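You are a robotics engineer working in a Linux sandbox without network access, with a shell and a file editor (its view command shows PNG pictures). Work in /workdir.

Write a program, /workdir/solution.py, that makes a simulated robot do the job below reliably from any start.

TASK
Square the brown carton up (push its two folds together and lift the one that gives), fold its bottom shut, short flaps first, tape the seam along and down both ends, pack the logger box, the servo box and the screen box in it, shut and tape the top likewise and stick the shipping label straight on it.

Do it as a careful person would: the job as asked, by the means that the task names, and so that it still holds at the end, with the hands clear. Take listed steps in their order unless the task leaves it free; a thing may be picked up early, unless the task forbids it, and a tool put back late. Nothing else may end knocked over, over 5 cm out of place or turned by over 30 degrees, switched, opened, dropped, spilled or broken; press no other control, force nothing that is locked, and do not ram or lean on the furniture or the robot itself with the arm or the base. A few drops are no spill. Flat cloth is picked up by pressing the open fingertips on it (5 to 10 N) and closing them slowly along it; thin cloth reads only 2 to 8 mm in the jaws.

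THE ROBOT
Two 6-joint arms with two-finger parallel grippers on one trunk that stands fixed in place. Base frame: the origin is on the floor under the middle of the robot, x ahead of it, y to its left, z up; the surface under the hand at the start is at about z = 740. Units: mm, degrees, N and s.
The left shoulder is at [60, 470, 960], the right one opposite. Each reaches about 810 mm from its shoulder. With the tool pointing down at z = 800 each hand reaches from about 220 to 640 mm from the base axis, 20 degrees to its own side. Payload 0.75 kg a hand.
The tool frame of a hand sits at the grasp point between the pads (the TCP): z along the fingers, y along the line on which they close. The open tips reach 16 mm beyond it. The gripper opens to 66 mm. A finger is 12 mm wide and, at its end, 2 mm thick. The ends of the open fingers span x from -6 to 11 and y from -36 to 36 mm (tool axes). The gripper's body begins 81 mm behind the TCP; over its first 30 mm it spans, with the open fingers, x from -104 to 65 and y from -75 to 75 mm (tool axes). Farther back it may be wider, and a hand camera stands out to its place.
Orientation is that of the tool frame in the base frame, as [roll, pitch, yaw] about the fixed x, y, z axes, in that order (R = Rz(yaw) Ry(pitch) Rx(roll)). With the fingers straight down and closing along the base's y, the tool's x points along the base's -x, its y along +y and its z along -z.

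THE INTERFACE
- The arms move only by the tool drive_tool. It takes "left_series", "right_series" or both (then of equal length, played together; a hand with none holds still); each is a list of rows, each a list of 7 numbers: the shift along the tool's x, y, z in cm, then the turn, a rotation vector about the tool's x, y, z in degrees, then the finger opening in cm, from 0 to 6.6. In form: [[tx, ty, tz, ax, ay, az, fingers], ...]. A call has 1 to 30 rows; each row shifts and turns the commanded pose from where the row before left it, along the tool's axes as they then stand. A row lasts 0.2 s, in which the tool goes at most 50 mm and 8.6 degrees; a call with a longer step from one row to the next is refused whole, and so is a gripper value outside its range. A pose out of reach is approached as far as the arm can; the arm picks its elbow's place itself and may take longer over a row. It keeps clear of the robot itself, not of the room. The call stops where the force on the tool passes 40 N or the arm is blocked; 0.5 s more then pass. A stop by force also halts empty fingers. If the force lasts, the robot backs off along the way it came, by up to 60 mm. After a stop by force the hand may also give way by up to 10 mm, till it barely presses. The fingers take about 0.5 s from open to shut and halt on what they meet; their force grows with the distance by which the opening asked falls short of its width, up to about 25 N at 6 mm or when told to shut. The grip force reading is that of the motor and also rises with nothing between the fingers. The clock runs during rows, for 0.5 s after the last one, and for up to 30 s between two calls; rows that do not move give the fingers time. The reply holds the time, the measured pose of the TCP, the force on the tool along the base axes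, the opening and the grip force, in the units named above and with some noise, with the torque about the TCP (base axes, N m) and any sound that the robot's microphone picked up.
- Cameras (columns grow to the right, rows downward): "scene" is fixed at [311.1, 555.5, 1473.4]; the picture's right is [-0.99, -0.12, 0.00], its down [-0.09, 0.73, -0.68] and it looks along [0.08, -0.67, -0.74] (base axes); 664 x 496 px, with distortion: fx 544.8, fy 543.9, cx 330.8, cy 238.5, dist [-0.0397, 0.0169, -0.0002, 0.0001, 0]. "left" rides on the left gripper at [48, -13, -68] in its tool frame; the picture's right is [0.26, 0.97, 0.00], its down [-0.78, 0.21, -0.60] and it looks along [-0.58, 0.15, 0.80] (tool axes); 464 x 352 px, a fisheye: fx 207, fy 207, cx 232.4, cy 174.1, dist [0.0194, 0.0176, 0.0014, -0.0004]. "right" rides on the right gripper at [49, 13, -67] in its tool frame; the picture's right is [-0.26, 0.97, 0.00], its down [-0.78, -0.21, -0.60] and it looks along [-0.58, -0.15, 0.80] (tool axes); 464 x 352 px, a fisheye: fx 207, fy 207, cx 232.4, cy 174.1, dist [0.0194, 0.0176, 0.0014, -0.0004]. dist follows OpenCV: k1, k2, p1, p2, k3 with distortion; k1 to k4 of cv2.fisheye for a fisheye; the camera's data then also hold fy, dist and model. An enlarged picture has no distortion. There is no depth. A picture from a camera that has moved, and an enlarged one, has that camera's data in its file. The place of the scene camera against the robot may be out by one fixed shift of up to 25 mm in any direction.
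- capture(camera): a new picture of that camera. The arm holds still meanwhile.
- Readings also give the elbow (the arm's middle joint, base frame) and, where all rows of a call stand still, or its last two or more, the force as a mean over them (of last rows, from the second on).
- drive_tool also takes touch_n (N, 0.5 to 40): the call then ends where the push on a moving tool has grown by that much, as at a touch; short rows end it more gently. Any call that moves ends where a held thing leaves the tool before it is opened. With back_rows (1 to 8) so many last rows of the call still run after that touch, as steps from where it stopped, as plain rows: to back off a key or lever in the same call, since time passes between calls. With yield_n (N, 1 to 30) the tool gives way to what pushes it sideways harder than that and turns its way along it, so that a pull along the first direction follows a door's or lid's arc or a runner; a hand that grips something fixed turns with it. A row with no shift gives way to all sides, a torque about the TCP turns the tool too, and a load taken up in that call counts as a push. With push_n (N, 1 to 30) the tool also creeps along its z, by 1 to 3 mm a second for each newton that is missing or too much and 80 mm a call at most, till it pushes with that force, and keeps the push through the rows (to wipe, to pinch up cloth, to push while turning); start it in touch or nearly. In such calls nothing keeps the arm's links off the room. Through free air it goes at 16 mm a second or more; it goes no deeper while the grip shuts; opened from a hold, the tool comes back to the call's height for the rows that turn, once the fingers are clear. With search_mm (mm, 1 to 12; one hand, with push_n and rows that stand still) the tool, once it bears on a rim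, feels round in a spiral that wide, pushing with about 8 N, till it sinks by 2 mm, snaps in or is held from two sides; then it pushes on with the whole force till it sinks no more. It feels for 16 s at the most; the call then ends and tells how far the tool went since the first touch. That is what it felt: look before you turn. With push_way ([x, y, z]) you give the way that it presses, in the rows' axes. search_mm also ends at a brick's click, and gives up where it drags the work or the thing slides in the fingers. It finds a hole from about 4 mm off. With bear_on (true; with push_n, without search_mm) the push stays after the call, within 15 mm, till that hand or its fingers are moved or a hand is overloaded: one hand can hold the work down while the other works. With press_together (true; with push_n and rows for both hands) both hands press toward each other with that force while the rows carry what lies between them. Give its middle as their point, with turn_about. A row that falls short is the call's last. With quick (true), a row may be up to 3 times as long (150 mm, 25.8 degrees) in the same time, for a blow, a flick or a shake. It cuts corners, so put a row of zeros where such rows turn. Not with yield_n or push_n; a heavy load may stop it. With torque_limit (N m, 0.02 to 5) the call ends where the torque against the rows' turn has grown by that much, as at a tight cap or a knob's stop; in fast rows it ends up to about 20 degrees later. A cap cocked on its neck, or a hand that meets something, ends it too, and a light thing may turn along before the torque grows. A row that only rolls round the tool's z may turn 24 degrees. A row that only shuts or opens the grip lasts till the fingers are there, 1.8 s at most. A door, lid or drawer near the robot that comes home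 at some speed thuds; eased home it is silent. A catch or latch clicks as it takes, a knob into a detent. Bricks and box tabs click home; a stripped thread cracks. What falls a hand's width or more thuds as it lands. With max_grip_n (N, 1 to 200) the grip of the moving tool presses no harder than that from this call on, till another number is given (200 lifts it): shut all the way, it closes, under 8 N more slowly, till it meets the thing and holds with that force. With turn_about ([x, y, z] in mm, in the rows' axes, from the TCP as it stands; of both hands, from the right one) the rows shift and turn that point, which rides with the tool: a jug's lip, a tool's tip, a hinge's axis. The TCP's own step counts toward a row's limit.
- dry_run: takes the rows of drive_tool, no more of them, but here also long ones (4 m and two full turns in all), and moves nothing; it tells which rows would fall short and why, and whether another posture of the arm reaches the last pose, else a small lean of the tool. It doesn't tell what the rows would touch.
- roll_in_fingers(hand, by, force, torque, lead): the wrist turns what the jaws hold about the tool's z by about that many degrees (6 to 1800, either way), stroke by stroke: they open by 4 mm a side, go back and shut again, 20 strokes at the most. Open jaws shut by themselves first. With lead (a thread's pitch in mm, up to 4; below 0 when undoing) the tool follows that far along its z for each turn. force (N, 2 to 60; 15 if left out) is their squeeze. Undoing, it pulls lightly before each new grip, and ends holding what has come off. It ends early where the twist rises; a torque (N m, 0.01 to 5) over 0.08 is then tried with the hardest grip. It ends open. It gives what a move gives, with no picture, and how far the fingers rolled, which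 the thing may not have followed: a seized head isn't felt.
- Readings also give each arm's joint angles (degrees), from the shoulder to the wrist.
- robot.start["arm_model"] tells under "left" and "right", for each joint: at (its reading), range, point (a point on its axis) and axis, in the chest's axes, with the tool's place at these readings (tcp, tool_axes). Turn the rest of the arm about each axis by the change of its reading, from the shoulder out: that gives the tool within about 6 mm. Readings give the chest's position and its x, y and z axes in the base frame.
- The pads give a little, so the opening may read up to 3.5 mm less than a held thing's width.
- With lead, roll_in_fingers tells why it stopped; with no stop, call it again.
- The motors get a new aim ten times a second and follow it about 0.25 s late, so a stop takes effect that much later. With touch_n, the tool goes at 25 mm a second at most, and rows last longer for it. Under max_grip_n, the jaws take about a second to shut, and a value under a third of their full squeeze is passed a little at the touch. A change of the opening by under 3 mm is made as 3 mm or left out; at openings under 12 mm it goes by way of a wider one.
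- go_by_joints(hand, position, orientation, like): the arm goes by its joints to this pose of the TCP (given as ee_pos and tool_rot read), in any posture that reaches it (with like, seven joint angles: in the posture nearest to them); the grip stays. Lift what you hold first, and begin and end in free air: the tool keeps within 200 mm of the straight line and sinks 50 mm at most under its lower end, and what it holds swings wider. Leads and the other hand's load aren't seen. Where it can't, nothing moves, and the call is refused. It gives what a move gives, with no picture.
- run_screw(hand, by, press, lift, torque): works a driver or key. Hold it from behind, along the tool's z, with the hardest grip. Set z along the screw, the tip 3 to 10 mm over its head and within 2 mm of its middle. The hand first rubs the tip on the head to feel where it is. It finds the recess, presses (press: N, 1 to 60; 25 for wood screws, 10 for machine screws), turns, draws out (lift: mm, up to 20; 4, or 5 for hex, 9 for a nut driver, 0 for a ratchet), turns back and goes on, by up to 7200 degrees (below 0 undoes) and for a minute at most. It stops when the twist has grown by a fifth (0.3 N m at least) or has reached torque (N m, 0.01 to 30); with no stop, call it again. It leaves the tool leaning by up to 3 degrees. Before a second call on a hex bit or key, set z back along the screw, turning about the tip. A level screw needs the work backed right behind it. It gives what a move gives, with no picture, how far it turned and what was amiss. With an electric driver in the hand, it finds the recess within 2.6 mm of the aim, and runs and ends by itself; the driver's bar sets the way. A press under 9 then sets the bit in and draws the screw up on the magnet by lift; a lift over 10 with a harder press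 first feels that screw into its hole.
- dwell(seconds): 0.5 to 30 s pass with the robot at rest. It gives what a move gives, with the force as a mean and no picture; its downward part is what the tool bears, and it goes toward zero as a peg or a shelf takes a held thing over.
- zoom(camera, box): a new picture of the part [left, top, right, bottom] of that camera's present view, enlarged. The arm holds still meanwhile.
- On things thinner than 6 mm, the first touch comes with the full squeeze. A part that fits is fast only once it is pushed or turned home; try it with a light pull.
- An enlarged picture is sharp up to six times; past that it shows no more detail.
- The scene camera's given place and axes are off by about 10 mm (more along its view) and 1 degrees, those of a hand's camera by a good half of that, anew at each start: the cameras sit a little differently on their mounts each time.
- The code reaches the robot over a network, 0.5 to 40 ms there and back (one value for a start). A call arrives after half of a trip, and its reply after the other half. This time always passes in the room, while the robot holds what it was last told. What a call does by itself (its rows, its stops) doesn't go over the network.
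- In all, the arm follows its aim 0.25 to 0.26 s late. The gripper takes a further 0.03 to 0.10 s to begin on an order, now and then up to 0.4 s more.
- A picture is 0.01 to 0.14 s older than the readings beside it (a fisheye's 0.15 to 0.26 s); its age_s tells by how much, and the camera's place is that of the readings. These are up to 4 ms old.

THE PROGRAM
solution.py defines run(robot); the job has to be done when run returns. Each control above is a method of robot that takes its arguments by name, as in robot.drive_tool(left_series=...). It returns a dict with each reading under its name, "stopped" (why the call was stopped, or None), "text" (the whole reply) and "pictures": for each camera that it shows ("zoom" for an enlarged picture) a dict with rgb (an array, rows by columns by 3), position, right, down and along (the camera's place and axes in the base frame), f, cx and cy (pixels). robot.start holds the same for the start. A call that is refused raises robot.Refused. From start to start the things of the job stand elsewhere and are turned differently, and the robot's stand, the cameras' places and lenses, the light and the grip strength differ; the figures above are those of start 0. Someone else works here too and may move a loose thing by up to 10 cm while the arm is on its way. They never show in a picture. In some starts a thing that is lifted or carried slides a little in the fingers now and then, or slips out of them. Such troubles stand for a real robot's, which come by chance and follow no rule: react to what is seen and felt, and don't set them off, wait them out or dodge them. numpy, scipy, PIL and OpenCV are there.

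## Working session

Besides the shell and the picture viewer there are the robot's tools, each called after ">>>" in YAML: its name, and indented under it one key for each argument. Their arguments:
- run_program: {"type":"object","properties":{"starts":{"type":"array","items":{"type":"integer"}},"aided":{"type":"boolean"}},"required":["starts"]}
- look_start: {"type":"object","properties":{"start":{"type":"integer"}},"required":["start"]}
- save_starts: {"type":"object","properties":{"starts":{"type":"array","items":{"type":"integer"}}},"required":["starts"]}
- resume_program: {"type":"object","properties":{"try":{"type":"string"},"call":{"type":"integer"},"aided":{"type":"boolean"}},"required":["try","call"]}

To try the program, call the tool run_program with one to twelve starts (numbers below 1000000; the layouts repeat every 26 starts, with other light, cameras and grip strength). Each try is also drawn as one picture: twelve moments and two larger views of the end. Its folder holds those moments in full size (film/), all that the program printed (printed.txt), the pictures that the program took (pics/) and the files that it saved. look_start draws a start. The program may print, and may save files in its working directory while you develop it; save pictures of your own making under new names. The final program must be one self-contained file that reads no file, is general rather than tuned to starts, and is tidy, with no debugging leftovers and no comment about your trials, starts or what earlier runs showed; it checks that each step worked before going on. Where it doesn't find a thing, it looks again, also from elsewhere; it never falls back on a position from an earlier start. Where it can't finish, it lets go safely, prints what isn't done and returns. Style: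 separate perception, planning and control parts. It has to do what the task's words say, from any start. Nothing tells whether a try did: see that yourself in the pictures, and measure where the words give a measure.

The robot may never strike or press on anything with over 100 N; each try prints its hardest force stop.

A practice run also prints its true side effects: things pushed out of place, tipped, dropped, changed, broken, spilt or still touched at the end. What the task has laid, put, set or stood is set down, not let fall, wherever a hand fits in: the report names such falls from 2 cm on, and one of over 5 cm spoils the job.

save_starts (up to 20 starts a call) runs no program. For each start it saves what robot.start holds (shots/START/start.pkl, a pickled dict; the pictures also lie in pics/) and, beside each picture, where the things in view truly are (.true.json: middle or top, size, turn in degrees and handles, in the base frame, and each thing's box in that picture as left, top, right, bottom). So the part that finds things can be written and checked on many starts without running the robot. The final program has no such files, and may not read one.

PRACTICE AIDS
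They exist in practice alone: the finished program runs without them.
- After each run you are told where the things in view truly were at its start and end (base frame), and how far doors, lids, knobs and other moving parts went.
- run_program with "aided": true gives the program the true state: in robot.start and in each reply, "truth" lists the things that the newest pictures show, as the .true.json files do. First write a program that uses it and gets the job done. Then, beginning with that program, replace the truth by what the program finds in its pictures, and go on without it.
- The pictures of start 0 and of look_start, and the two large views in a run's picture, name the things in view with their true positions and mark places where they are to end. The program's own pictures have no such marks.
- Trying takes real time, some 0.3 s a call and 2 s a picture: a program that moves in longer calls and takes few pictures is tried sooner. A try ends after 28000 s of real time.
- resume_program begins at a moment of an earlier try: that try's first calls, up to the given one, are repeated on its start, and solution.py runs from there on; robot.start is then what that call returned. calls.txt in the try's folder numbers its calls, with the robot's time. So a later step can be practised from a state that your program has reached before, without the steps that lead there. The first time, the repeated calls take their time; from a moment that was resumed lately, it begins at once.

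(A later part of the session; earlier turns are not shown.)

```bash
cd /workdir && wc -l dev/*.py && cat dev/core.py
```

```text
   156 dev/base.py
    59 dev/bot.py
    12 dev/c1.py
    31 dev/c2.py
    15 dev/c3.py
   375 dev/core.py
    66 dev/dbg.py
    72 dev/ex.py
    82 dev/fit.py
    37 dev/hand.py
    90 dev/har.py
     8 dev/hist.py
    17 dev/id.py
    11 dev/id2.py
    11 dev/id3.py
   328 dev/job.py
   647 dev/job2.py
    17 dev/ortho.py
    25 dev/ov.py
    85 dev/plan.py
    33 dev/sdbg.py
    13 dev/sdbg2.py
   417 dev/see.py
    24 dev/shapes.py
   226 dev/ways.py
  2857 total
"""geometry, kinematics, low-level control"""
import numpy as np
from scipy.spatial.transform import Rotation

SIDES = ('left', 'right')
X, Y, Z = np.eye(3)
TABLE = 740.0
TIP = 16 * Z


def vec(*a):
    return np.array(a, float)


def unit(v):
    return np.asarray(v, float) / np.linalg.norm(v)


def norm(v):
    return float(np.linalg.norm(v))


def sind(a):
    return np.sin(np.radians(a))


def cosd(a):
    return np.cos(np.radians(a))


def atand(y, x):
    return np.degrees(np.arctan2(y, x))


def wrap(a, period=360):
    return (a + period / 2) % period - period / 2


def cross(a, b):
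    return np.array([a[1] * b[2] - a[2] * b[1], a[2] * b[0] - a[0] * b[2], a[0] * b[1] - a[1] * b[0]])


def turn(v):
    """Rotation matrix of a rotation vector in degrees."""
    a = norm(v)
    if a < 1e-9:
        return np.eye(3)
    x, y, z = v / a
    k = np.array([[0, -z, y], [z, 0, -x], [-y, x, 0]])
    return np.eye(3) + sind(a) * k + (1 - cosd(a)) * k @ k


def rotvec(R):
    return Rotation.from_matrix(R).as_rotvec(degrees=True)


def axes(z, x=None, y=None):
    """Right-handed axes with this z, and x or y as near to the given one as can be."""
    z = unit(z)
    y = unit(cross(z, x)) if y is None else unit(y - z * (y @ z))
    return np.c_[cross(y, z), y, z]


class Pose:
    def __init__(self, p=(0, 0, 0), R=np.eye(3)):
        self.p, self.R = np.array(p, float), R

    def __matmul__(self, other):
        return Pose(self.at(other.p), self.R @ other.R)

    def __add__(self, shift):
        return Pose(self.p + shift, self.R)

    def __sub__(self, shift):
        return Pose(self.p - shift, self.R)

    def inv(self):
        return Pose(-self.p @ self.R, self.R.T)

    def at(self, *point):
        return np.array(point if len(point) == 3 else point[0], float) @ self.R.T + self.p

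    def local(self, point):
        return (point - self.p) @ self.R

    def nudged(self, d):
        return Pose(self.p + d[:3], turn(d[3:]) @ self.R)

    def minus(self, other):
        return np.r_[self.p - other.p, rotvec(self.R @ other.R.T)]

    def turned(self, v, about):
        R = turn(v)
        return Pose(about + R @ (self.p - about), R @ self.R)

    def toward(self, other, share):
        return self.nudged(other.minus(self) * share)


UPPER, FORE, HAND = np.hypot(300, 60), 300.0, 199.7
LIMITS = np.array([[-175, -104, 2, -175, -105, -175], [175, 70, 178, 175, 126, 175]], float)
TOOL_AXES = np.array([[0, 0, 1], [0, 1, 0], [-1, 0, 0.]])
SIGN = {'left': 1, 'right': -1}


def shoulder(side):
    return vec(60, 470 * SIGN[side], 960)


def chain(side, q):
    """Tool pose, and a point and the direction of each joint's axis."""
    s, S = SIGN[side], shoulder(side)
    upper = turn(-s * q[0] * Z) @ turn(q[1] * Y)
    elbow = S + upper @ vec(60, 0, 300)
    fore = upper @ turn((q[2] - 90) * Y)
    wrist = elbow + fore[:, 0] * FORE
    hand = fore @ turn(-s * q[3] * X) @ turn(q[4] * Y)
    tool = Pose(wrist + hand[:, 0] * HAND, hand @ turn(-s * q[5] * X) @ TOOL_AXES)
    return (tool, np.array([S, S, elbow, wrist, wrist, wrist]),
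            np.array([-s * Z, upper[:, 1], upper[:, 1], -s * fore[:, 0], hand[:, 1], -s * hand[:, 0]]))


def fk(side, q):
    return chain(side, q)[0]


def ik(side, pose, near=None, margin=0, by_bend=False):
    """Joint angles for a pose (the wrist's posture nearest to near), or None."""
    s = SIGN[side]
    w = pose.p - pose.R[:, 2] * HAND - shoulder(side)
    d = norm(w)
    if not 60 < d < UPPER + FORE - 1:
        return None
    azimuth, rise = atand(w[1], w[0]), atand(w[2], np.hypot(w[0], w[1]))
    upper = rise + np.degrees(np.arccos((UPPER ** 2 + d * d - FORE ** 2) / (2 * UPPER * d)))
    fore = rise - np.degrees(np.arccos((FORE ** 2 + d * d - UPPER ** 2) / (2 * FORE * d)))
    q2 = atand(300, 60) - upper
    T = (turn(azimuth * Z) @ turn(-fore * Y)).T @ pose.R
    z, found = T[:, 2], []
    for flip in (1, -1):
        bend = flip * np.degrees(np.arccos(np.clip(z[0], -1, 1)))
        roll = atand(flip * z[1], -flip * z[2])
        rest = (turn(roll * X) @ turn(bend * Y)).T @ T
        found.append(vec(-s * azimuth, q2, 90 - fore - q2, -s * roll, bend, -s * atand(rest[2, 1], rest[1, 1])))
    q = found[0] if near is None else min(found, key=lambda q: np.abs(wrap(q - near))[[4] if by_bend else [3, 4, 5]].sum())
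    if margin is None or (np.all(q > LIMITS[0] + margin) and np.all(q < LIMITS[1] - margin)):
        return q
    return None


def weight_torques(side, q, load=(0, Z)):
    tool, points, dirs = chain(side, q)
    S, elbow, wrist = points[1:4]
    parts = [(.8, (S + elbow) / 2, 1), (.8, elbow + (wrist - elbow) * .61, 2), (.85, tool.at(0, 0, -107), 5),
             (load[0], tool.at(load[1]), 5)]
    tau = np.zeros(6)
    for mass, centre, last in parts:
        arm = (centre - points) / 1000
        tau[:last + 1] += (9.81 * mass * (dirs[:, 1] * arm[:, 0] - dirs[:, 0] * arm[:, 1]))[:last + 1]
    return tau


def filled(poses):
    """The path through these poses in short steps."""
    path = poses[:1]
    for a, b in zip(poses, poses[1:]):
        d = b.minus(a)
        n = int(max(norm(d[:3]) / 50, norm(d[3:]) / 12)) + 1
        path += [a.nudged(d * k / n) for k in range(1, n + 1)]
    return path


def posture(side, poses, now=None):
    """(room to the joints' ends in degrees, first joint angles) of the wrist posture that suits a path best."""
    found, poses = [], filled(poses)
    for near in (vec(0, 0, 0, 0, 90, 0), vec(0, 0, 0, 0, -90, 0)) if now is None else (now,):
        room, path = 60, []
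        for pose in poses:
            q = ik(side, pose, path[-1] if path else near, None, by_bend=not path and now is None)
            if q is None:
                room = -360
                break
            step = np.abs(q - path[-1]).max() if path else 0
            room = min(room, *(q - LIMITS[0]), *((LIMITS[1] - q) * (1, 3, 1, 1, 1, 1)), 2 * (q[2] - 20), 70 - step)
            path.append(q)
        found.append((room - .02 * np.abs([q[3:] for q in path] or 0).mean(), path[0] if path else None))
    return max(found, key=lambda f: f[0])


SAG, GIVE = vec(0, .137, .125, .68, .32, .3), vec(.73, .17, .15, .62, .31, 3)
DRAG, DRAG_LOAD = vec(.13, .2, .5, .2, .3, .2), vec(0, .09, 0, 0, 0, 0)


class Failed(Exception):
    pass


class Arm:
    """What is known of one arm. Poses are true ones: the readings corrected by the errors of its joints and of its base."""

    def __init__(self, side, reading):
        self.side = side
        self.errors = np.zeros(11)
        self.load = (0, Z)
        self.grip = 66.0
        self.read(reading)
        self.settle()

    def read(self, r):
        s = self.side
        self.reading = Pose(r[s + '_ee_pos'], Rotation.from_euler('xyz', r[s + '_tool_rot'], degrees=True).as_matrix())
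        joints = np.delete(np.array(r[s + '_joint angles'], float), 2)
        q = ik(s, self.reading, joints, None)
        self.q = joints if q is None or np.abs(q - joints).max() > 3 else q
        self.force = np.array(r[s + '_contact_force'], float)
        self.moment = np.array(r[s + '_moment'], float)
        self.gap, self.squeeze = r[s + '_finger_gap'], r[s + '_grasp_force']

    @property
    def offset(self):
        return self.errors[:6]

    @property
    def base(self):
        return Pose().turned(vec(*self.errors[9:], 0), shoulder(self.side)) + self.errors[6:9]

    @property
    def pose(self):
        return self.base @ fk(self.side, self.q + self.offset)

    @property
    def error(self):
        return self.pose.minus(self.goal)

    def settle(self):
        """After a stop the robot's command is where the arm stands."""
        self.goal, self.aim, self.lead, self.sent, self.strain = self.pose, self.q, np.zeros(6), self.reading, np.zeros(9)
        self.ease()

    def ease(self):
        """Have the next move drop the correction and the push."""
        self.fix, self.push = np.zeros(6), (np.zeros(3), TIP)

    def command(self, goal, strain, near, lead):
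        """Joint target, friction lead and the pose to command so that the tool truly comes to goal; strain is a correction and a force."""
        q = ik(self.side, self.base.inv() @ goal.nudged(strain[:6]), near, None)
        if q is None or np.abs(q - near).max() > (100 if abs(q[4]) > 15 else 200) or np.any((q - self.offset - LIMITS[0]) * (LIMITS[1] - q + self.offset) < 0):
            raise Failed(f'the {self.side} hand cannot reach {goal.p.round()}')
        q = q - self.offset
        tau = weight_torques(self.side, q, self.load)
        drag = DRAG + DRAG_LOAD * np.abs(tau)
        lead = np.zeros(6) if lead is None else np.clip(lead + 8 * (q - near), -drag, drag)
        tool, points, dirs = chain(self.side, q)
        press = np.cross(dirs, tool.at(self.push[1]) - points) @ strain[6:] / 1000
        return q, lead, fk(self.side, q - SAG * tau + GIVE * press + lead)


class Control:
    def __init__(self, robot):
        self.robot = robot
        self.arms = {s: Arm(s, robot.start) for s in SIDES}
        self.reply = robot.start

    def __getitem__(self, side):
        return self.arms[side]

    def call(self, name, **args):
        try:
            reply = getattr(self.robot, name)(**args)
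        except self.robot.Refused as refusal:
            raise Failed(f'the robot refuses a move: {refusal}')
        if 'left_ee_pos' in reply:
            self.reply = reply
            for arm in self.arms.values():
                arm.read(reply)
        return reply

    def jump(self, side, goal, near=None):
        """Go by the joints, through free air."""
        arm = self[side]
        arm.ease()
        arm.strain = np.zeros(9)
        q = ik(side, goal, near)
        if q is None:
            raise Failed(f'the {side} hand cannot reach {goal.p.round()}')
        q, _, sent = arm.command(goal, arm.strain, q, None)
        reply = self.call('go_by_joints', hand=side, position=sent.p.tolist(), like=np.insert(q, 2, 0).tolist(),
                          orientation=Rotation.from_matrix(sent.R).as_euler('xyz', degrees=True).tolist())
        arm.goal, arm.aim, arm.sent, arm.lead = goal, q, sent, np.zeros(6)
        for s in SIDES:
            if reply['stopped'] and (s == side or f'({s} hand)' in reply['stopped']):
                self[s].settle()
        return not reply['stopped']

    def move(self, paths, speed=150, spin=30, grip={}, push={}, wait=0, relax=True, **options):
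        """Move the hands together through their lists of poses; False if the robot stopped on the way.

        push gives a hand's force (one, or one for each pose) and the point of the tool at which it acts."""
        paths = {s: p if isinstance(p, list) else [p] for s, p in paths.items()}
        count = max(map(len, paths.values()))
        goals = {s: [(self[s].goal, self[s].strain)] for s in paths}
        for i in range(count):
            ends = {s: (p[min(i, len(p) - 1)] or goals[s][-1][0], np.r_[self[s].fix, np.broadcast_to(push.get(s, self[s].push)[0], (count, 3))[i]])
                    for s, p in paths.items()}
            steps = [ends[s][0].minus(goals[s][-1][0]) + (ends[s][1] - goals[s][-1][1])[:6] for s in paths]
            n = int(np.ceil(max(max(norm(d[:3]) / speed, norm(d[3:]) / spin, .01) for d in steps) * 5 - 1e-6))
            for s in paths:
                (pose, before), (end, after) = goals[s][-1], ends[s]
                goals[s] += [(pose.toward(end, k / n), before + (after - before) * k / n) for k in range(1, n + 1)]
        plan = {}
        for s in paths:
            arm = self[s]
            arm.grip, arm.strain = grip.get(s, arm.grip), goals[s][-1][1]
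            arm.push = (arm.strain[6:], push.get(s, arm.push)[1])
            plan[s] = [(arm.goal, arm.aim, arm.lead, arm.sent)]
            for goal, strain in goals[s][1:] + goals[s][-1:] * (wait + relax):
                plan[s].append((goal, *arm.command(goal, strain, *plan[s][-1][1:3])))
            if relax:
                plan[s].append((goal, *arm.command(goal, strain, plan[s][-1][1], None)))
        return self.play(plan, options)

    def play(self, plan, options, tries=3):
        """Send each hand's list of (goal, joints, lead, command), which begins with its present state."""
        lists = list(plan.values())
        for i in reversed(range(1, len(lists[0]))):
            steps = [rows[i][3].minus(rows[i - 1][3]) for rows in lists]
            n = int(max(max(norm(d[:3]) / 45, norm(d[3:]) / 8) for d in steps)) + 1
            for rows in lists:
                rows[i:i] = [(*rows[i][:3], rows[i - 1][3].toward(rows[i][3], k / n)) for k in range(1, n)]
        for first in range(0, len(lists[0]) - 1, 30):
            part = {s: rows[first:first + 31] for s, rows in plan.items()}
            series = {s + '_series': [[*(a[3].local(b[3].p) / 10).tolist(), *rotvec(a[3].R.T @ b[3].R).tolist(), self[s].grip / 10]
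                                      for a, b in zip(rows, rows[1:])] for s, rows in part.items()}
            reply = self.call('drive_tool', **series, **options)
            short = [s for s in part if f'{s} hand out of reach' in reply['text']]
            stopped = reply['stopped'] or (short and 'out of reach')
            reached = len(part[s := next(iter(part))]) - 1
            if stopped:
                reached = min(range(reached + 1), key=lambda k: sum(norm(rows[k][3].minus(self[s].reading)) for s, rows in part.items()))
            for s, rows in part.items():
                arm = self[s]
                arm.goal, arm.aim, arm.lead, arm.sent = rows[reached]
                if reply['stopped'] and (f'({s} hand)' in stopped or len(part) == 1):
                    arm.settle()
                elif s in short:
                    arm.goal, arm.aim, arm.sent = arm.pose, arm.q, arm.sent.nudged(arm.error)
            if stopped and 'left the tool' in stopped and tries:
                rest = {s: [(self[s].goal, self[s].aim, self[s].lead, self[s].sent)] + rows[first + reached:] for s, rows in plan.items()}
                return self.play(rest, options, tries - 1)
            if stopped:
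                return False
        return True

    def trim(self, *sides, tol=1.2, free=(), tries=3):
        """Correct what is left between the hands and their goals, but for the free directions."""
        for _ in range(tries):
            off = []
            for s in sides:
                e = self[s].error
                for d in free:
                    e[:3] -= d * (e[:3] @ d)
                if norm(e[:3]) > tol or norm(e[3:]) > max(1, tol / 2):
                    self[s].fix = np.clip(self[s].fix - .8 * np.clip(e, -10, 10), -25, 25)
                    off.append(s)
            if not off or not self.move({s: None for s in off}):
                break

    def follow(self, paths, gain=.7, most=30, **options):
        """Go through the poses one by one against a load, making up for what the arms give way."""
        for poses in zip(*paths.values()):
            if not self.move(dict(zip(paths, poses)), relax=False, **options):
                return False
            for s in paths:
                self[s].fix[:3] = np.clip(self[s].fix[:3] - gain * self[s].error[:3], -most, most)
        return True
```

```bash
cd /workdir && cat dev/plan.py dev/ways.py
```

```text
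from core import *

HAND_BALLS = np.array([(0, 30, 0, 18), (0, -30, 0, 18), (0, 0, 0, 18), (0, 32, -45, 32), (0, -32, -45, 32), (0, 55, -90, 28), (0, -55, -90, 28),
                       (0, 0, -90, 35), (-88, 0, -122, 40), (-45, 0, -125, 30), (45, 0, -88, 32), (0, 0, -150, 42), (0, 0, -200, 45)], float)


FINGER = np.array([(x, y, z) for xs, ys, z in (((-4, 9), (0, 2), 16), ((-10, 14), (1, 8), 1), ((-15, 18), (1, 14), -14), ((-21, 23), (2, 20), -29),
                                               ((-28, 28), (4, 28), -52)) for x in xs for y in ys], float)
BODY = np.array([(x, y, z) for xs, ys, zs in (((-8, 8), range(-75, 76, 25), (-71,)), ((-22, 22), range(-75, 76, 25), (-83, -106)),
                                              ((42, 65), (-24, 0, 24), (-76, -100)), ((-104,), (-25, 0, 25), (-102,)),
                                              ((-116, -72), (-25, 0, 25), (-125, -146)), ((-35, 30), (-28, 28), (-150, -200)))
                 for x in xs for y in ys for z in zs], float)


def hand_points(pose, gap):
    """Points on the outline of a hand, as balls without a radius."""
    one = FINGER + Y * gap / 2
    points = pose.at(np.vstack([one, one * vec(1, -1, 1), BODY]))
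    return np.c_[points, np.zeros(len(points))]


def balls(side, q, held=()):
    """Balls (x, y, z, radius) that cover the hand, what it holds and the arm."""
    tool, points, _ = chain(side, q)
    S, elbow, wrist = points[1:4]
    hand = np.vstack([HAND_BALLS, *held])
    arm = [(*(wrist + (elbow - wrist) * t), 42) for t in (.2, .4, .6, .8, 1)] + [(*(elbow + (S - elbow) * t), 48) for t in (.2, .4)]
    return np.vstack([np.c_[tool.at(hand[:, :3]), hand[:, 3]], arm])


def depth(points, block):
    """Distance of points from a block (pose, half size); below zero inside it."""
    d = np.abs(block[0].local(points)) - block[1]
    return np.linalg.norm(np.maximum(d, 0), axis=1) + np.minimum(d.max(1), 0)


def clearance(mine, blocks, other=None):
    gaps = [(depth(mine[:, :3], b) - mine[:, 3]).min() for b in blocks]
    if other is not None:
        gaps.append((np.linalg.norm(mine[:, None, :3] - other[:, :3], axis=2) - mine[:, 3:] - other[:, 3]).min())
    return min(gaps)


def route(side, start, end, blocks, other, held=(), margin=30):
    """Joint angles to pass through from start to end, clear of the blocks and of the other arm's balls."""
    room = lambda q: clearance(balls(side, q, held), blocks, other)
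    weights = vec(3, 2.5, 2, 1, 1, .6)
    far = lambda a, b: norm((a - b) * weights)
    tight = [(q, room(q) - 2) for q in (start, end)]

    def free(a, b):
        shares = np.linspace(0, 1, int(far(a, b) / 12) + 3)[1:-1]
        for t in sorted(shares, key=lambda t: abs(t - .5) % .25):
            q = a + (b - a) * t
            if room(q) < min(margin, *(least + far(q, at) / 3 for at, least in tight)):
                return False
        return True

    if free(start, end):
        return [end]
    rng, found = np.random.default_rng(0), []
    for n in range(1500):
        shares = np.sort(rng.uniform(-.1, 1.1, 1 + (n > 300)))
        vias = [np.clip(start + (end - start) * t + rng.normal(size=6) * min(45, 15 + n / 10), LIMITS[0] + 8, LIMITS[1] - 8) for t in shares]
        path = [start, *vias, end]
        length = sum(far(a, b) for a, b in zip(path, path[1:]))
        if all(length < f[0] for f in found) and all(room(q) > margin for q in vias) and all(free(a, b) for a, b in zip(path, path[1:])):
            found.append((length, path[1:]))
        if found and n > 120:
            return found[-1][1]
    raise Failed(f'there is no free way for the {side} arm')


def hops(side, start, end):
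    """A straight way of the joints, split till the tool keeps near a straight line in each part."""
    a, b = fk(side, start).p, fk(side, end).p
    between = [(fk(side, start + (end - start) * t).p, a + (b - a) * t) for t in (.25, .5, .75)]
    if all(norm(p - line) < 110 and p[2] > min(a[2], b[2]) - 25 for p, line in between) and np.abs(end - start).max() < 150:
        return [end]
    middle = (start + end) / 2
    return hops(side, start, middle) + hops(side, middle, end)


ROOM = [(Pose((500, 0, TABLE - 100)), vec(1000, 1500, 100)), (Pose((-140, 0, 733)), vec(300, 700, 100)),
        (Pose((1040, 0, 900)), vec(300, 1500, 250))]
from see import *
from itertools import product

DOWN = axes(-Z, y=Y)
NATURAL = vec(0, 0, 0, 0, 90, 0)
OTHER = {'left': 'right', 'right': 'left'}
SURVEY = {'left': [(19, 30, 86, 48, 50, 141), (17, 38, 80, -123, -70, 12), (41, 7, 131, 92, 13, -102), (75, 21, 101, -36, 40, -80),
                   (82, 35, 69, -32, 68, 104), (46, 47, 61, 53, 77, 50)],
          'right': [(-3, 27, 91, 16, 100, -99), (-2, -40, 156, 60, 52, -28), (52, 13, 119, 126, -49, 88), (69, -16, 144, -56, 40, -30),
                    (77, 32, 84, -30, 89, 89), (29, 28, 72, 40, 92, 105)]}
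PATCHES = {'left': [(560, 20, -35), (460, 190, -30), (360, 480, 0)], 'right': [(570, -170, 30), (480, -330, 10), (440, -500, 0)]}
FLAT = Pose((330, 80, TABLE), turn(-90 * Z))
WORK = [(Pose((330, 40, TABLE)), vec(145, 320, 100)), (Pose((330, -275, TABLE)), vec(45, 55, 100))]


def finger(point, R, y=0, back=0):
    """Tool pose with these axes that puts the point of a finger, y from the middle and back from its end, at point."""
    return Pose(point - R @ vec(0, y, 16 - back), R)


def lookout(side, target, bearing, distance, dip):
    """Tool pose from which the hand's camera sees the target beside the fingers."""
    R = turn(Z * bearing) @ turn(Y * (dip - 76)) @ DOWN
    return Pose(target - distance * turn(Z * bearing) @ vec(cosd(dip), 0, -sind(dip)) - R @ vec(48, -13 * SIGN[side], -68), R)


def bearing(side, point):
    d = point - shoulder(side)
    return atand(d[1], d[0])


def path_room(side, poses, blocks, gap, held=np.zeros((0, 3))):
    """Least distance of the hand, of the points that it holds and of the arm from the blocks along a path."""
    least = np.inf
    for pose in filled(poses):
        q = ik(side, pose, None, None)
        if q is None:
            return -np.inf
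        points = np.vstack([hand_points(pose, gap), np.c_[pose.at(held), np.zeros(len(held))], balls(side, q)[len(HAND_BALLS) - 1:]])
        least = min(least, clearance(points, blocks))
    return least


def corners(half):
    return np.array(list(product((-1, -.5, 0, .5, 1), (-1, 0, 1), (-1, 1)))) * half


def box_grasp(size, tilt, depth=16, ahead=0):
    return finger(vec(ahead + depth * sind(tilt) / 2, 0, size[2] / 2 - depth), axes(X * sind(tilt) - Z * cosd(tilt), y=Y))


class Transfer:
    """One hand's way of taking a box by a grasp (in its frame) and setting it down elsewhere, its foot this high in between."""

    def __init__(self, side, size, grasp, start, end, height):
        self.side, self.size, self.grasp, self.end = side, size, grasp, end
        self.take, self.put = start @ grasp, end @ grasp
        self.hover = self.take - self.take.R[:, 2] * 45 + Z * 15
        lift = lambda box: box @ grasp + Z * (height + size[2] / 2 - box.p[2])
        out = (self.take.p - shoulder(side)) * vec(1, 1, 0)
        self.high = [self.take + Z * 45, lift(start) - unit(out) * np.clip(norm(out) - 500, 0, (height - TABLE - 45) / 2), lift(end)]
        self.room = posture(side, self.path)[0]

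    @property
    def path(self):
        return [self.hover, self.take, *self.high, self.put]

    def clear(self, blocks, receiver=()):
        """Whether nothing is touched on the way; only the last descent may come near the receiver."""
        side, held = self.side, self.grasp.local(corners(self.size / 2))
        return (self.room > 12 and path_room(side, [self.hover, self.take], [*ROOM, *blocks, *receiver], 66) > 3
                and path_room(side, self.high, [*ROOM, *blocks, *receiver], 55, held) > 8
                and path_room(side, [self.high[-1], self.put], [*ROOM, *blocks], 66) > 3)


PACKING = {'logger box': (5, -31, 0, 13, 20), 'servo box': (24, 31, 0, 12, 5), 'screen box': (10, -31, 41, 18, 15)}


def desk(z):
    return Pose((325, 0, z))


def facing(side, box):
    """The box's pose with its x axis pointing away from the arm."""
    return box if box.R[:, 0] @ (box.p - shoulder(side)) > 0 else box @ Pose(R=turn(180 * Z))


def plan_packing(name, box, top, blocks):
    """The best way for a box from its place into the carton whose opening is top, or None."""
    size, (x, y, z, tilt, ahead) = BOXES[name][0], PACKING[name]
    end = top @ Pose((x, y, z + size[2] / 2 - 86))
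    ways = [Transfer(s, size, box_grasp(size, tilt, 12, ahead), facing(s, box), end, top.p[2] + FLAP + 17) for s in SIDES]
    ways = [w for w in ways if w.clear(blocks, [(top - Z * 9, vec(79, 114, 84))])]
    return max(ways, key=lambda w: w.room, default=None)


def plan_staging(name, box, blocks, carton, reserved, bare):
    """A way for a box to a bare spot outside the reserved blocks from which it can be packed, or None."""
    size, grasps = BOXES[name][0], []
    for side, tilt, yaw, ahead in product(SIDES, range(-10, 51, 10), (0, -10, 10, -20, 20), (0, -12, -size[0] / 4)):
        start, grasp = facing(side, box @ Pose(R=turn(Z * yaw))), box_grasp(size, tilt, 16, ahead)
        room = posture(side, [start @ grasp])[0]
        if room > 16 and path_room(side, [start @ grasp], [*ROOM, *blocks, *carton], 66) > 3:
            grasps.append((abs(tilt) + 2 * abs(yaw) - ahead + 1.5 * max(0, 45 - room), side, start, grasp))
    spots = {s: [] for s in SIDES}
    for side, x, y in product(SIDES, range(280, 620, 30), range(-380, 600, 30)):
        reach = norm(vec(x, y) - shoulder(side)[:2])
        spot = stand((x, y, bearing(side, vec(x, y, 0))), TABLE + size[2] / 2)
        points = footprint(name, spot)
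        if 250 < reach < 610 and clearance(points, reserved) > 5 and clearance(points, [*blocks, *carton]) > 28 and bare(points):
            spots[side].append((norm(spot.p - box.p) + 5 * max(0, reach - 490) - 2 * min(50, clearance(points, [*blocks, *reserved])), spot))
    for _, side, start, grasp in sorted(grasps, key=lambda g: g[0])[:12]:
        for _, spot in sorted(spots[side], key=lambda s: s[0])[:8]:
            ways = (Transfer(side, size, grasp, start, spot, TABLE + height) for height in (45, 65, 110, 200))
            way = next((w for w in ways if w.clear([*blocks, *carton])), None)
            if way and plan_packing(name, spot, desk(833), blocks):
                return way
    return None


def footprint(name, box):
    return np.c_[box.at(corners(BOXES[name][0] / 2)), np.zeros(30)]


def plan_drag(name, box, blocks):
    """(hand, its pose on the box, shift) that draws a far box nearer to an arm, or None."""
    found = []
    for side, swing, length, tilt, roll in product(SIDES, (0, 20, -20, 40, -40, 55, -55), (100, 70, 45), (20, 30, 40, 50), (1, -1)):
        out = turn(Z * bearing(side, box.p))[:, 0]
        shift = -turn(Z * swing) @ out * length
        press = finger(box.p - unit(shift) * 12 + Z * (BOXES[name][0][2] / 2 + 2 * sind(tilt)), axes(out * sind(tilt) - Z * cosd(tilt), y=roll * Z))
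        room = posture(side, [press, press + shift])[0]
        if (room > 15 and all(clearance(footprint(name, box + shift * t), blocks) > 10 for t in (.3, .65, 1))
                and path_room(side, [press + Z * 50, press, press + shift], blocks, 0) > 10):
            found.append((max(540, norm((box.p + shift - shoulder(side))[:2])) + (abs(swing) + length + tilt) / 5 - min(room, 40), side, press, shift))
    return min(found, key=lambda f: f[0])[1:] if found else None


def slide_way(start, end):
    """Poses of the flat carton on its way: it turns late, clear of what stood beside it."""
    return [start, Pose((start.p + end.p) / 2, start.toward(end, .3).R), end]


def fold_tips(side, out=0, z=0, v=0, tilt=47):
    """A shut hand at the left or right fold of the flat carton, out from it and z above the table."""
    s = SIGN[side]
    return finger(vec(75 - s * (186 + out), v, z), axes(s * X * sind(tilt) - Z * cosd(tilt), x=-Y))


def plan_slide(start, blocks):
    """For each hand, its pose on the flat carton when they clamp it between its folds, and where they can bring it so."""
    found = []
    for v in (0, -30, 30, -60, -85):
        grips, worst, inset = {}, 25, BOARD * (abs(v) > 45)
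        way = slide_way(start, FLAT + X * max(0, -v - 30))
        left = fold_tips('left', -inset, 2, v)
        options = {'left': [left.turned(Z * yaw, left.at(0, 0, 16)) for yaw in (0, 15, -15)],
                   'right': [finger(vec(264 - inset + 2 * roll, v, 5), axes(-X * sind(20) - Z * cosd(20), x=roll * X)) for roll in (1, -1)]}
        for side in SIDES:
            def merit(grip):
                near = start @ (grip - X * SIGN[side] * 8)
                return min(posture(side, [near + Z * 50] + [p @ grip for p in way])[0], 25, 2 * path_room(side, [near, start @ grip], blocks, 0))
            grips[side] = max(options[side], key=merit)
            worst = min(worst, merit(grips[side]))
        found.append((worst - abs(v) / 10, grips, way[-1]))
    return max(found, key=lambda f: f[0])[1:]


HALF_WIDTH, HALF_LENGTH = 76.75, 111.75
PINCH = [(135, 56, 56, 32, 38, 66), (116, 56, 55, 30, 38, 66), (106, 57, 54, 28, 38, 66), (95, 58, 49, 26, 38, 66),
         (85, 60, 44, 24, 38, 66), (77, 61, 35, 22, 38, 66), (70, 62, 27, 20, 38, 66), (66, 62, 18, 20, 38, 66),
         (63, 62, 8, 20, 38, 66), (60, 63, -3, 20, 38, 66), (58, 67, -4, 20, 40, 60), (57, 71, -4, 20, 41, 50),
         (56, 73, -4, 20, 42, 40), (55, 73, -4, 20, 43, 29), (54, 73, -4, 20, 44, 19), (52, 73, -4, 20, 46, 9)]


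def bench(z):
    """Where the opening has to be for the tape gun to reach along the seam and down both ends."""
    return stand((335, -152, -50) if z > 870 else (335, -103, -47), z)


def flap_point(side, angle, r=FLAP, a=0, off=0):
    """Point on the outer face of the near (-1) or far (1) long flap, r from its crease and a along the seam."""
    return vec(side * (HALF_WIDTH - r * sind(angle) + (1.75 + off) * cosd(angle)), a, r * cosd(angle) + (1.75 + off) * sind(angle))


def across(slope):
    """Axes of the left hand when it points over the near long wall, sloping down."""
    return axes(X * cosd(slope) - Z * sind(slope), x=Y)


def iron(point, back=0, slope=24.7):
    """The open left hand with the outer face of its lower finger lying level on point."""
    return finger(point, across(slope), -35 - .4 * back, back)


def pinch(side, a, b, z, lean, roll, gap):
    """A hand at its end of the opening: the inner finger on the short flap, the outer one beyond the near flap."""
    out, up = SIGN[side] * Y, Z * cosd(roll) + X * sind(roll)
    R = axes(-up * cosd(lean) - out * sind(lean), x=-out)
    return finger(vec(-b, SIGN[side] * a, z) - (gap / 2 + 2) * cross(Y, up), R)


def plan_carry(start, end, lift):
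    """Poses of the right hand that carry the open carton by its far flap, and that grasp."""
    def way(grasp):
        return [start @ grasp + Z * 70, start @ grasp] + [start.toward(end, k / 4) @ grasp + Z * lift for k in range(5)] + [end @ grasp]
    grasps = [finger(vec(HALF_WIDTH, 0, 42), axes(Y * sind(lean) - Z * cosd(lean), y=s * X)) for s in (1, -1) for lean in (0, 15, 30)]
    grasp = max(grasps, key=lambda g: min(25, posture('right', way(g))[0]) - g.R[2, 2])
    return way(grasp), grasp


GUN_GRASP = Pose((-42, -17, -4), DOWN)
HANG = 37.5
GUN_HELD = Pose((-39, 17, 31), turn(Y * 39) @ DOWN)


def held_gun(give):
    """The tape gun in the tool's frame when it has given way between the fingers by that angle."""
    return GUN_HELD @ Pose().turned(Z * give, GUN_HELD.local(np.zeros(3)))


def rolling(a, z, pitch, give=0):
    """Tool pose over the opening that has the gun's roller a along the seam and at height z."""
    x, y = Y * cosd(pitch) - Z * sind(pitch), Y * sind(pitch) + Z * cosd(pitch)
    R = np.c_[x, y, cross(x, y)]
    return Pose(vec(0, a, z) - R @ ROLLER, R) @ held_gun(give).inv()
```

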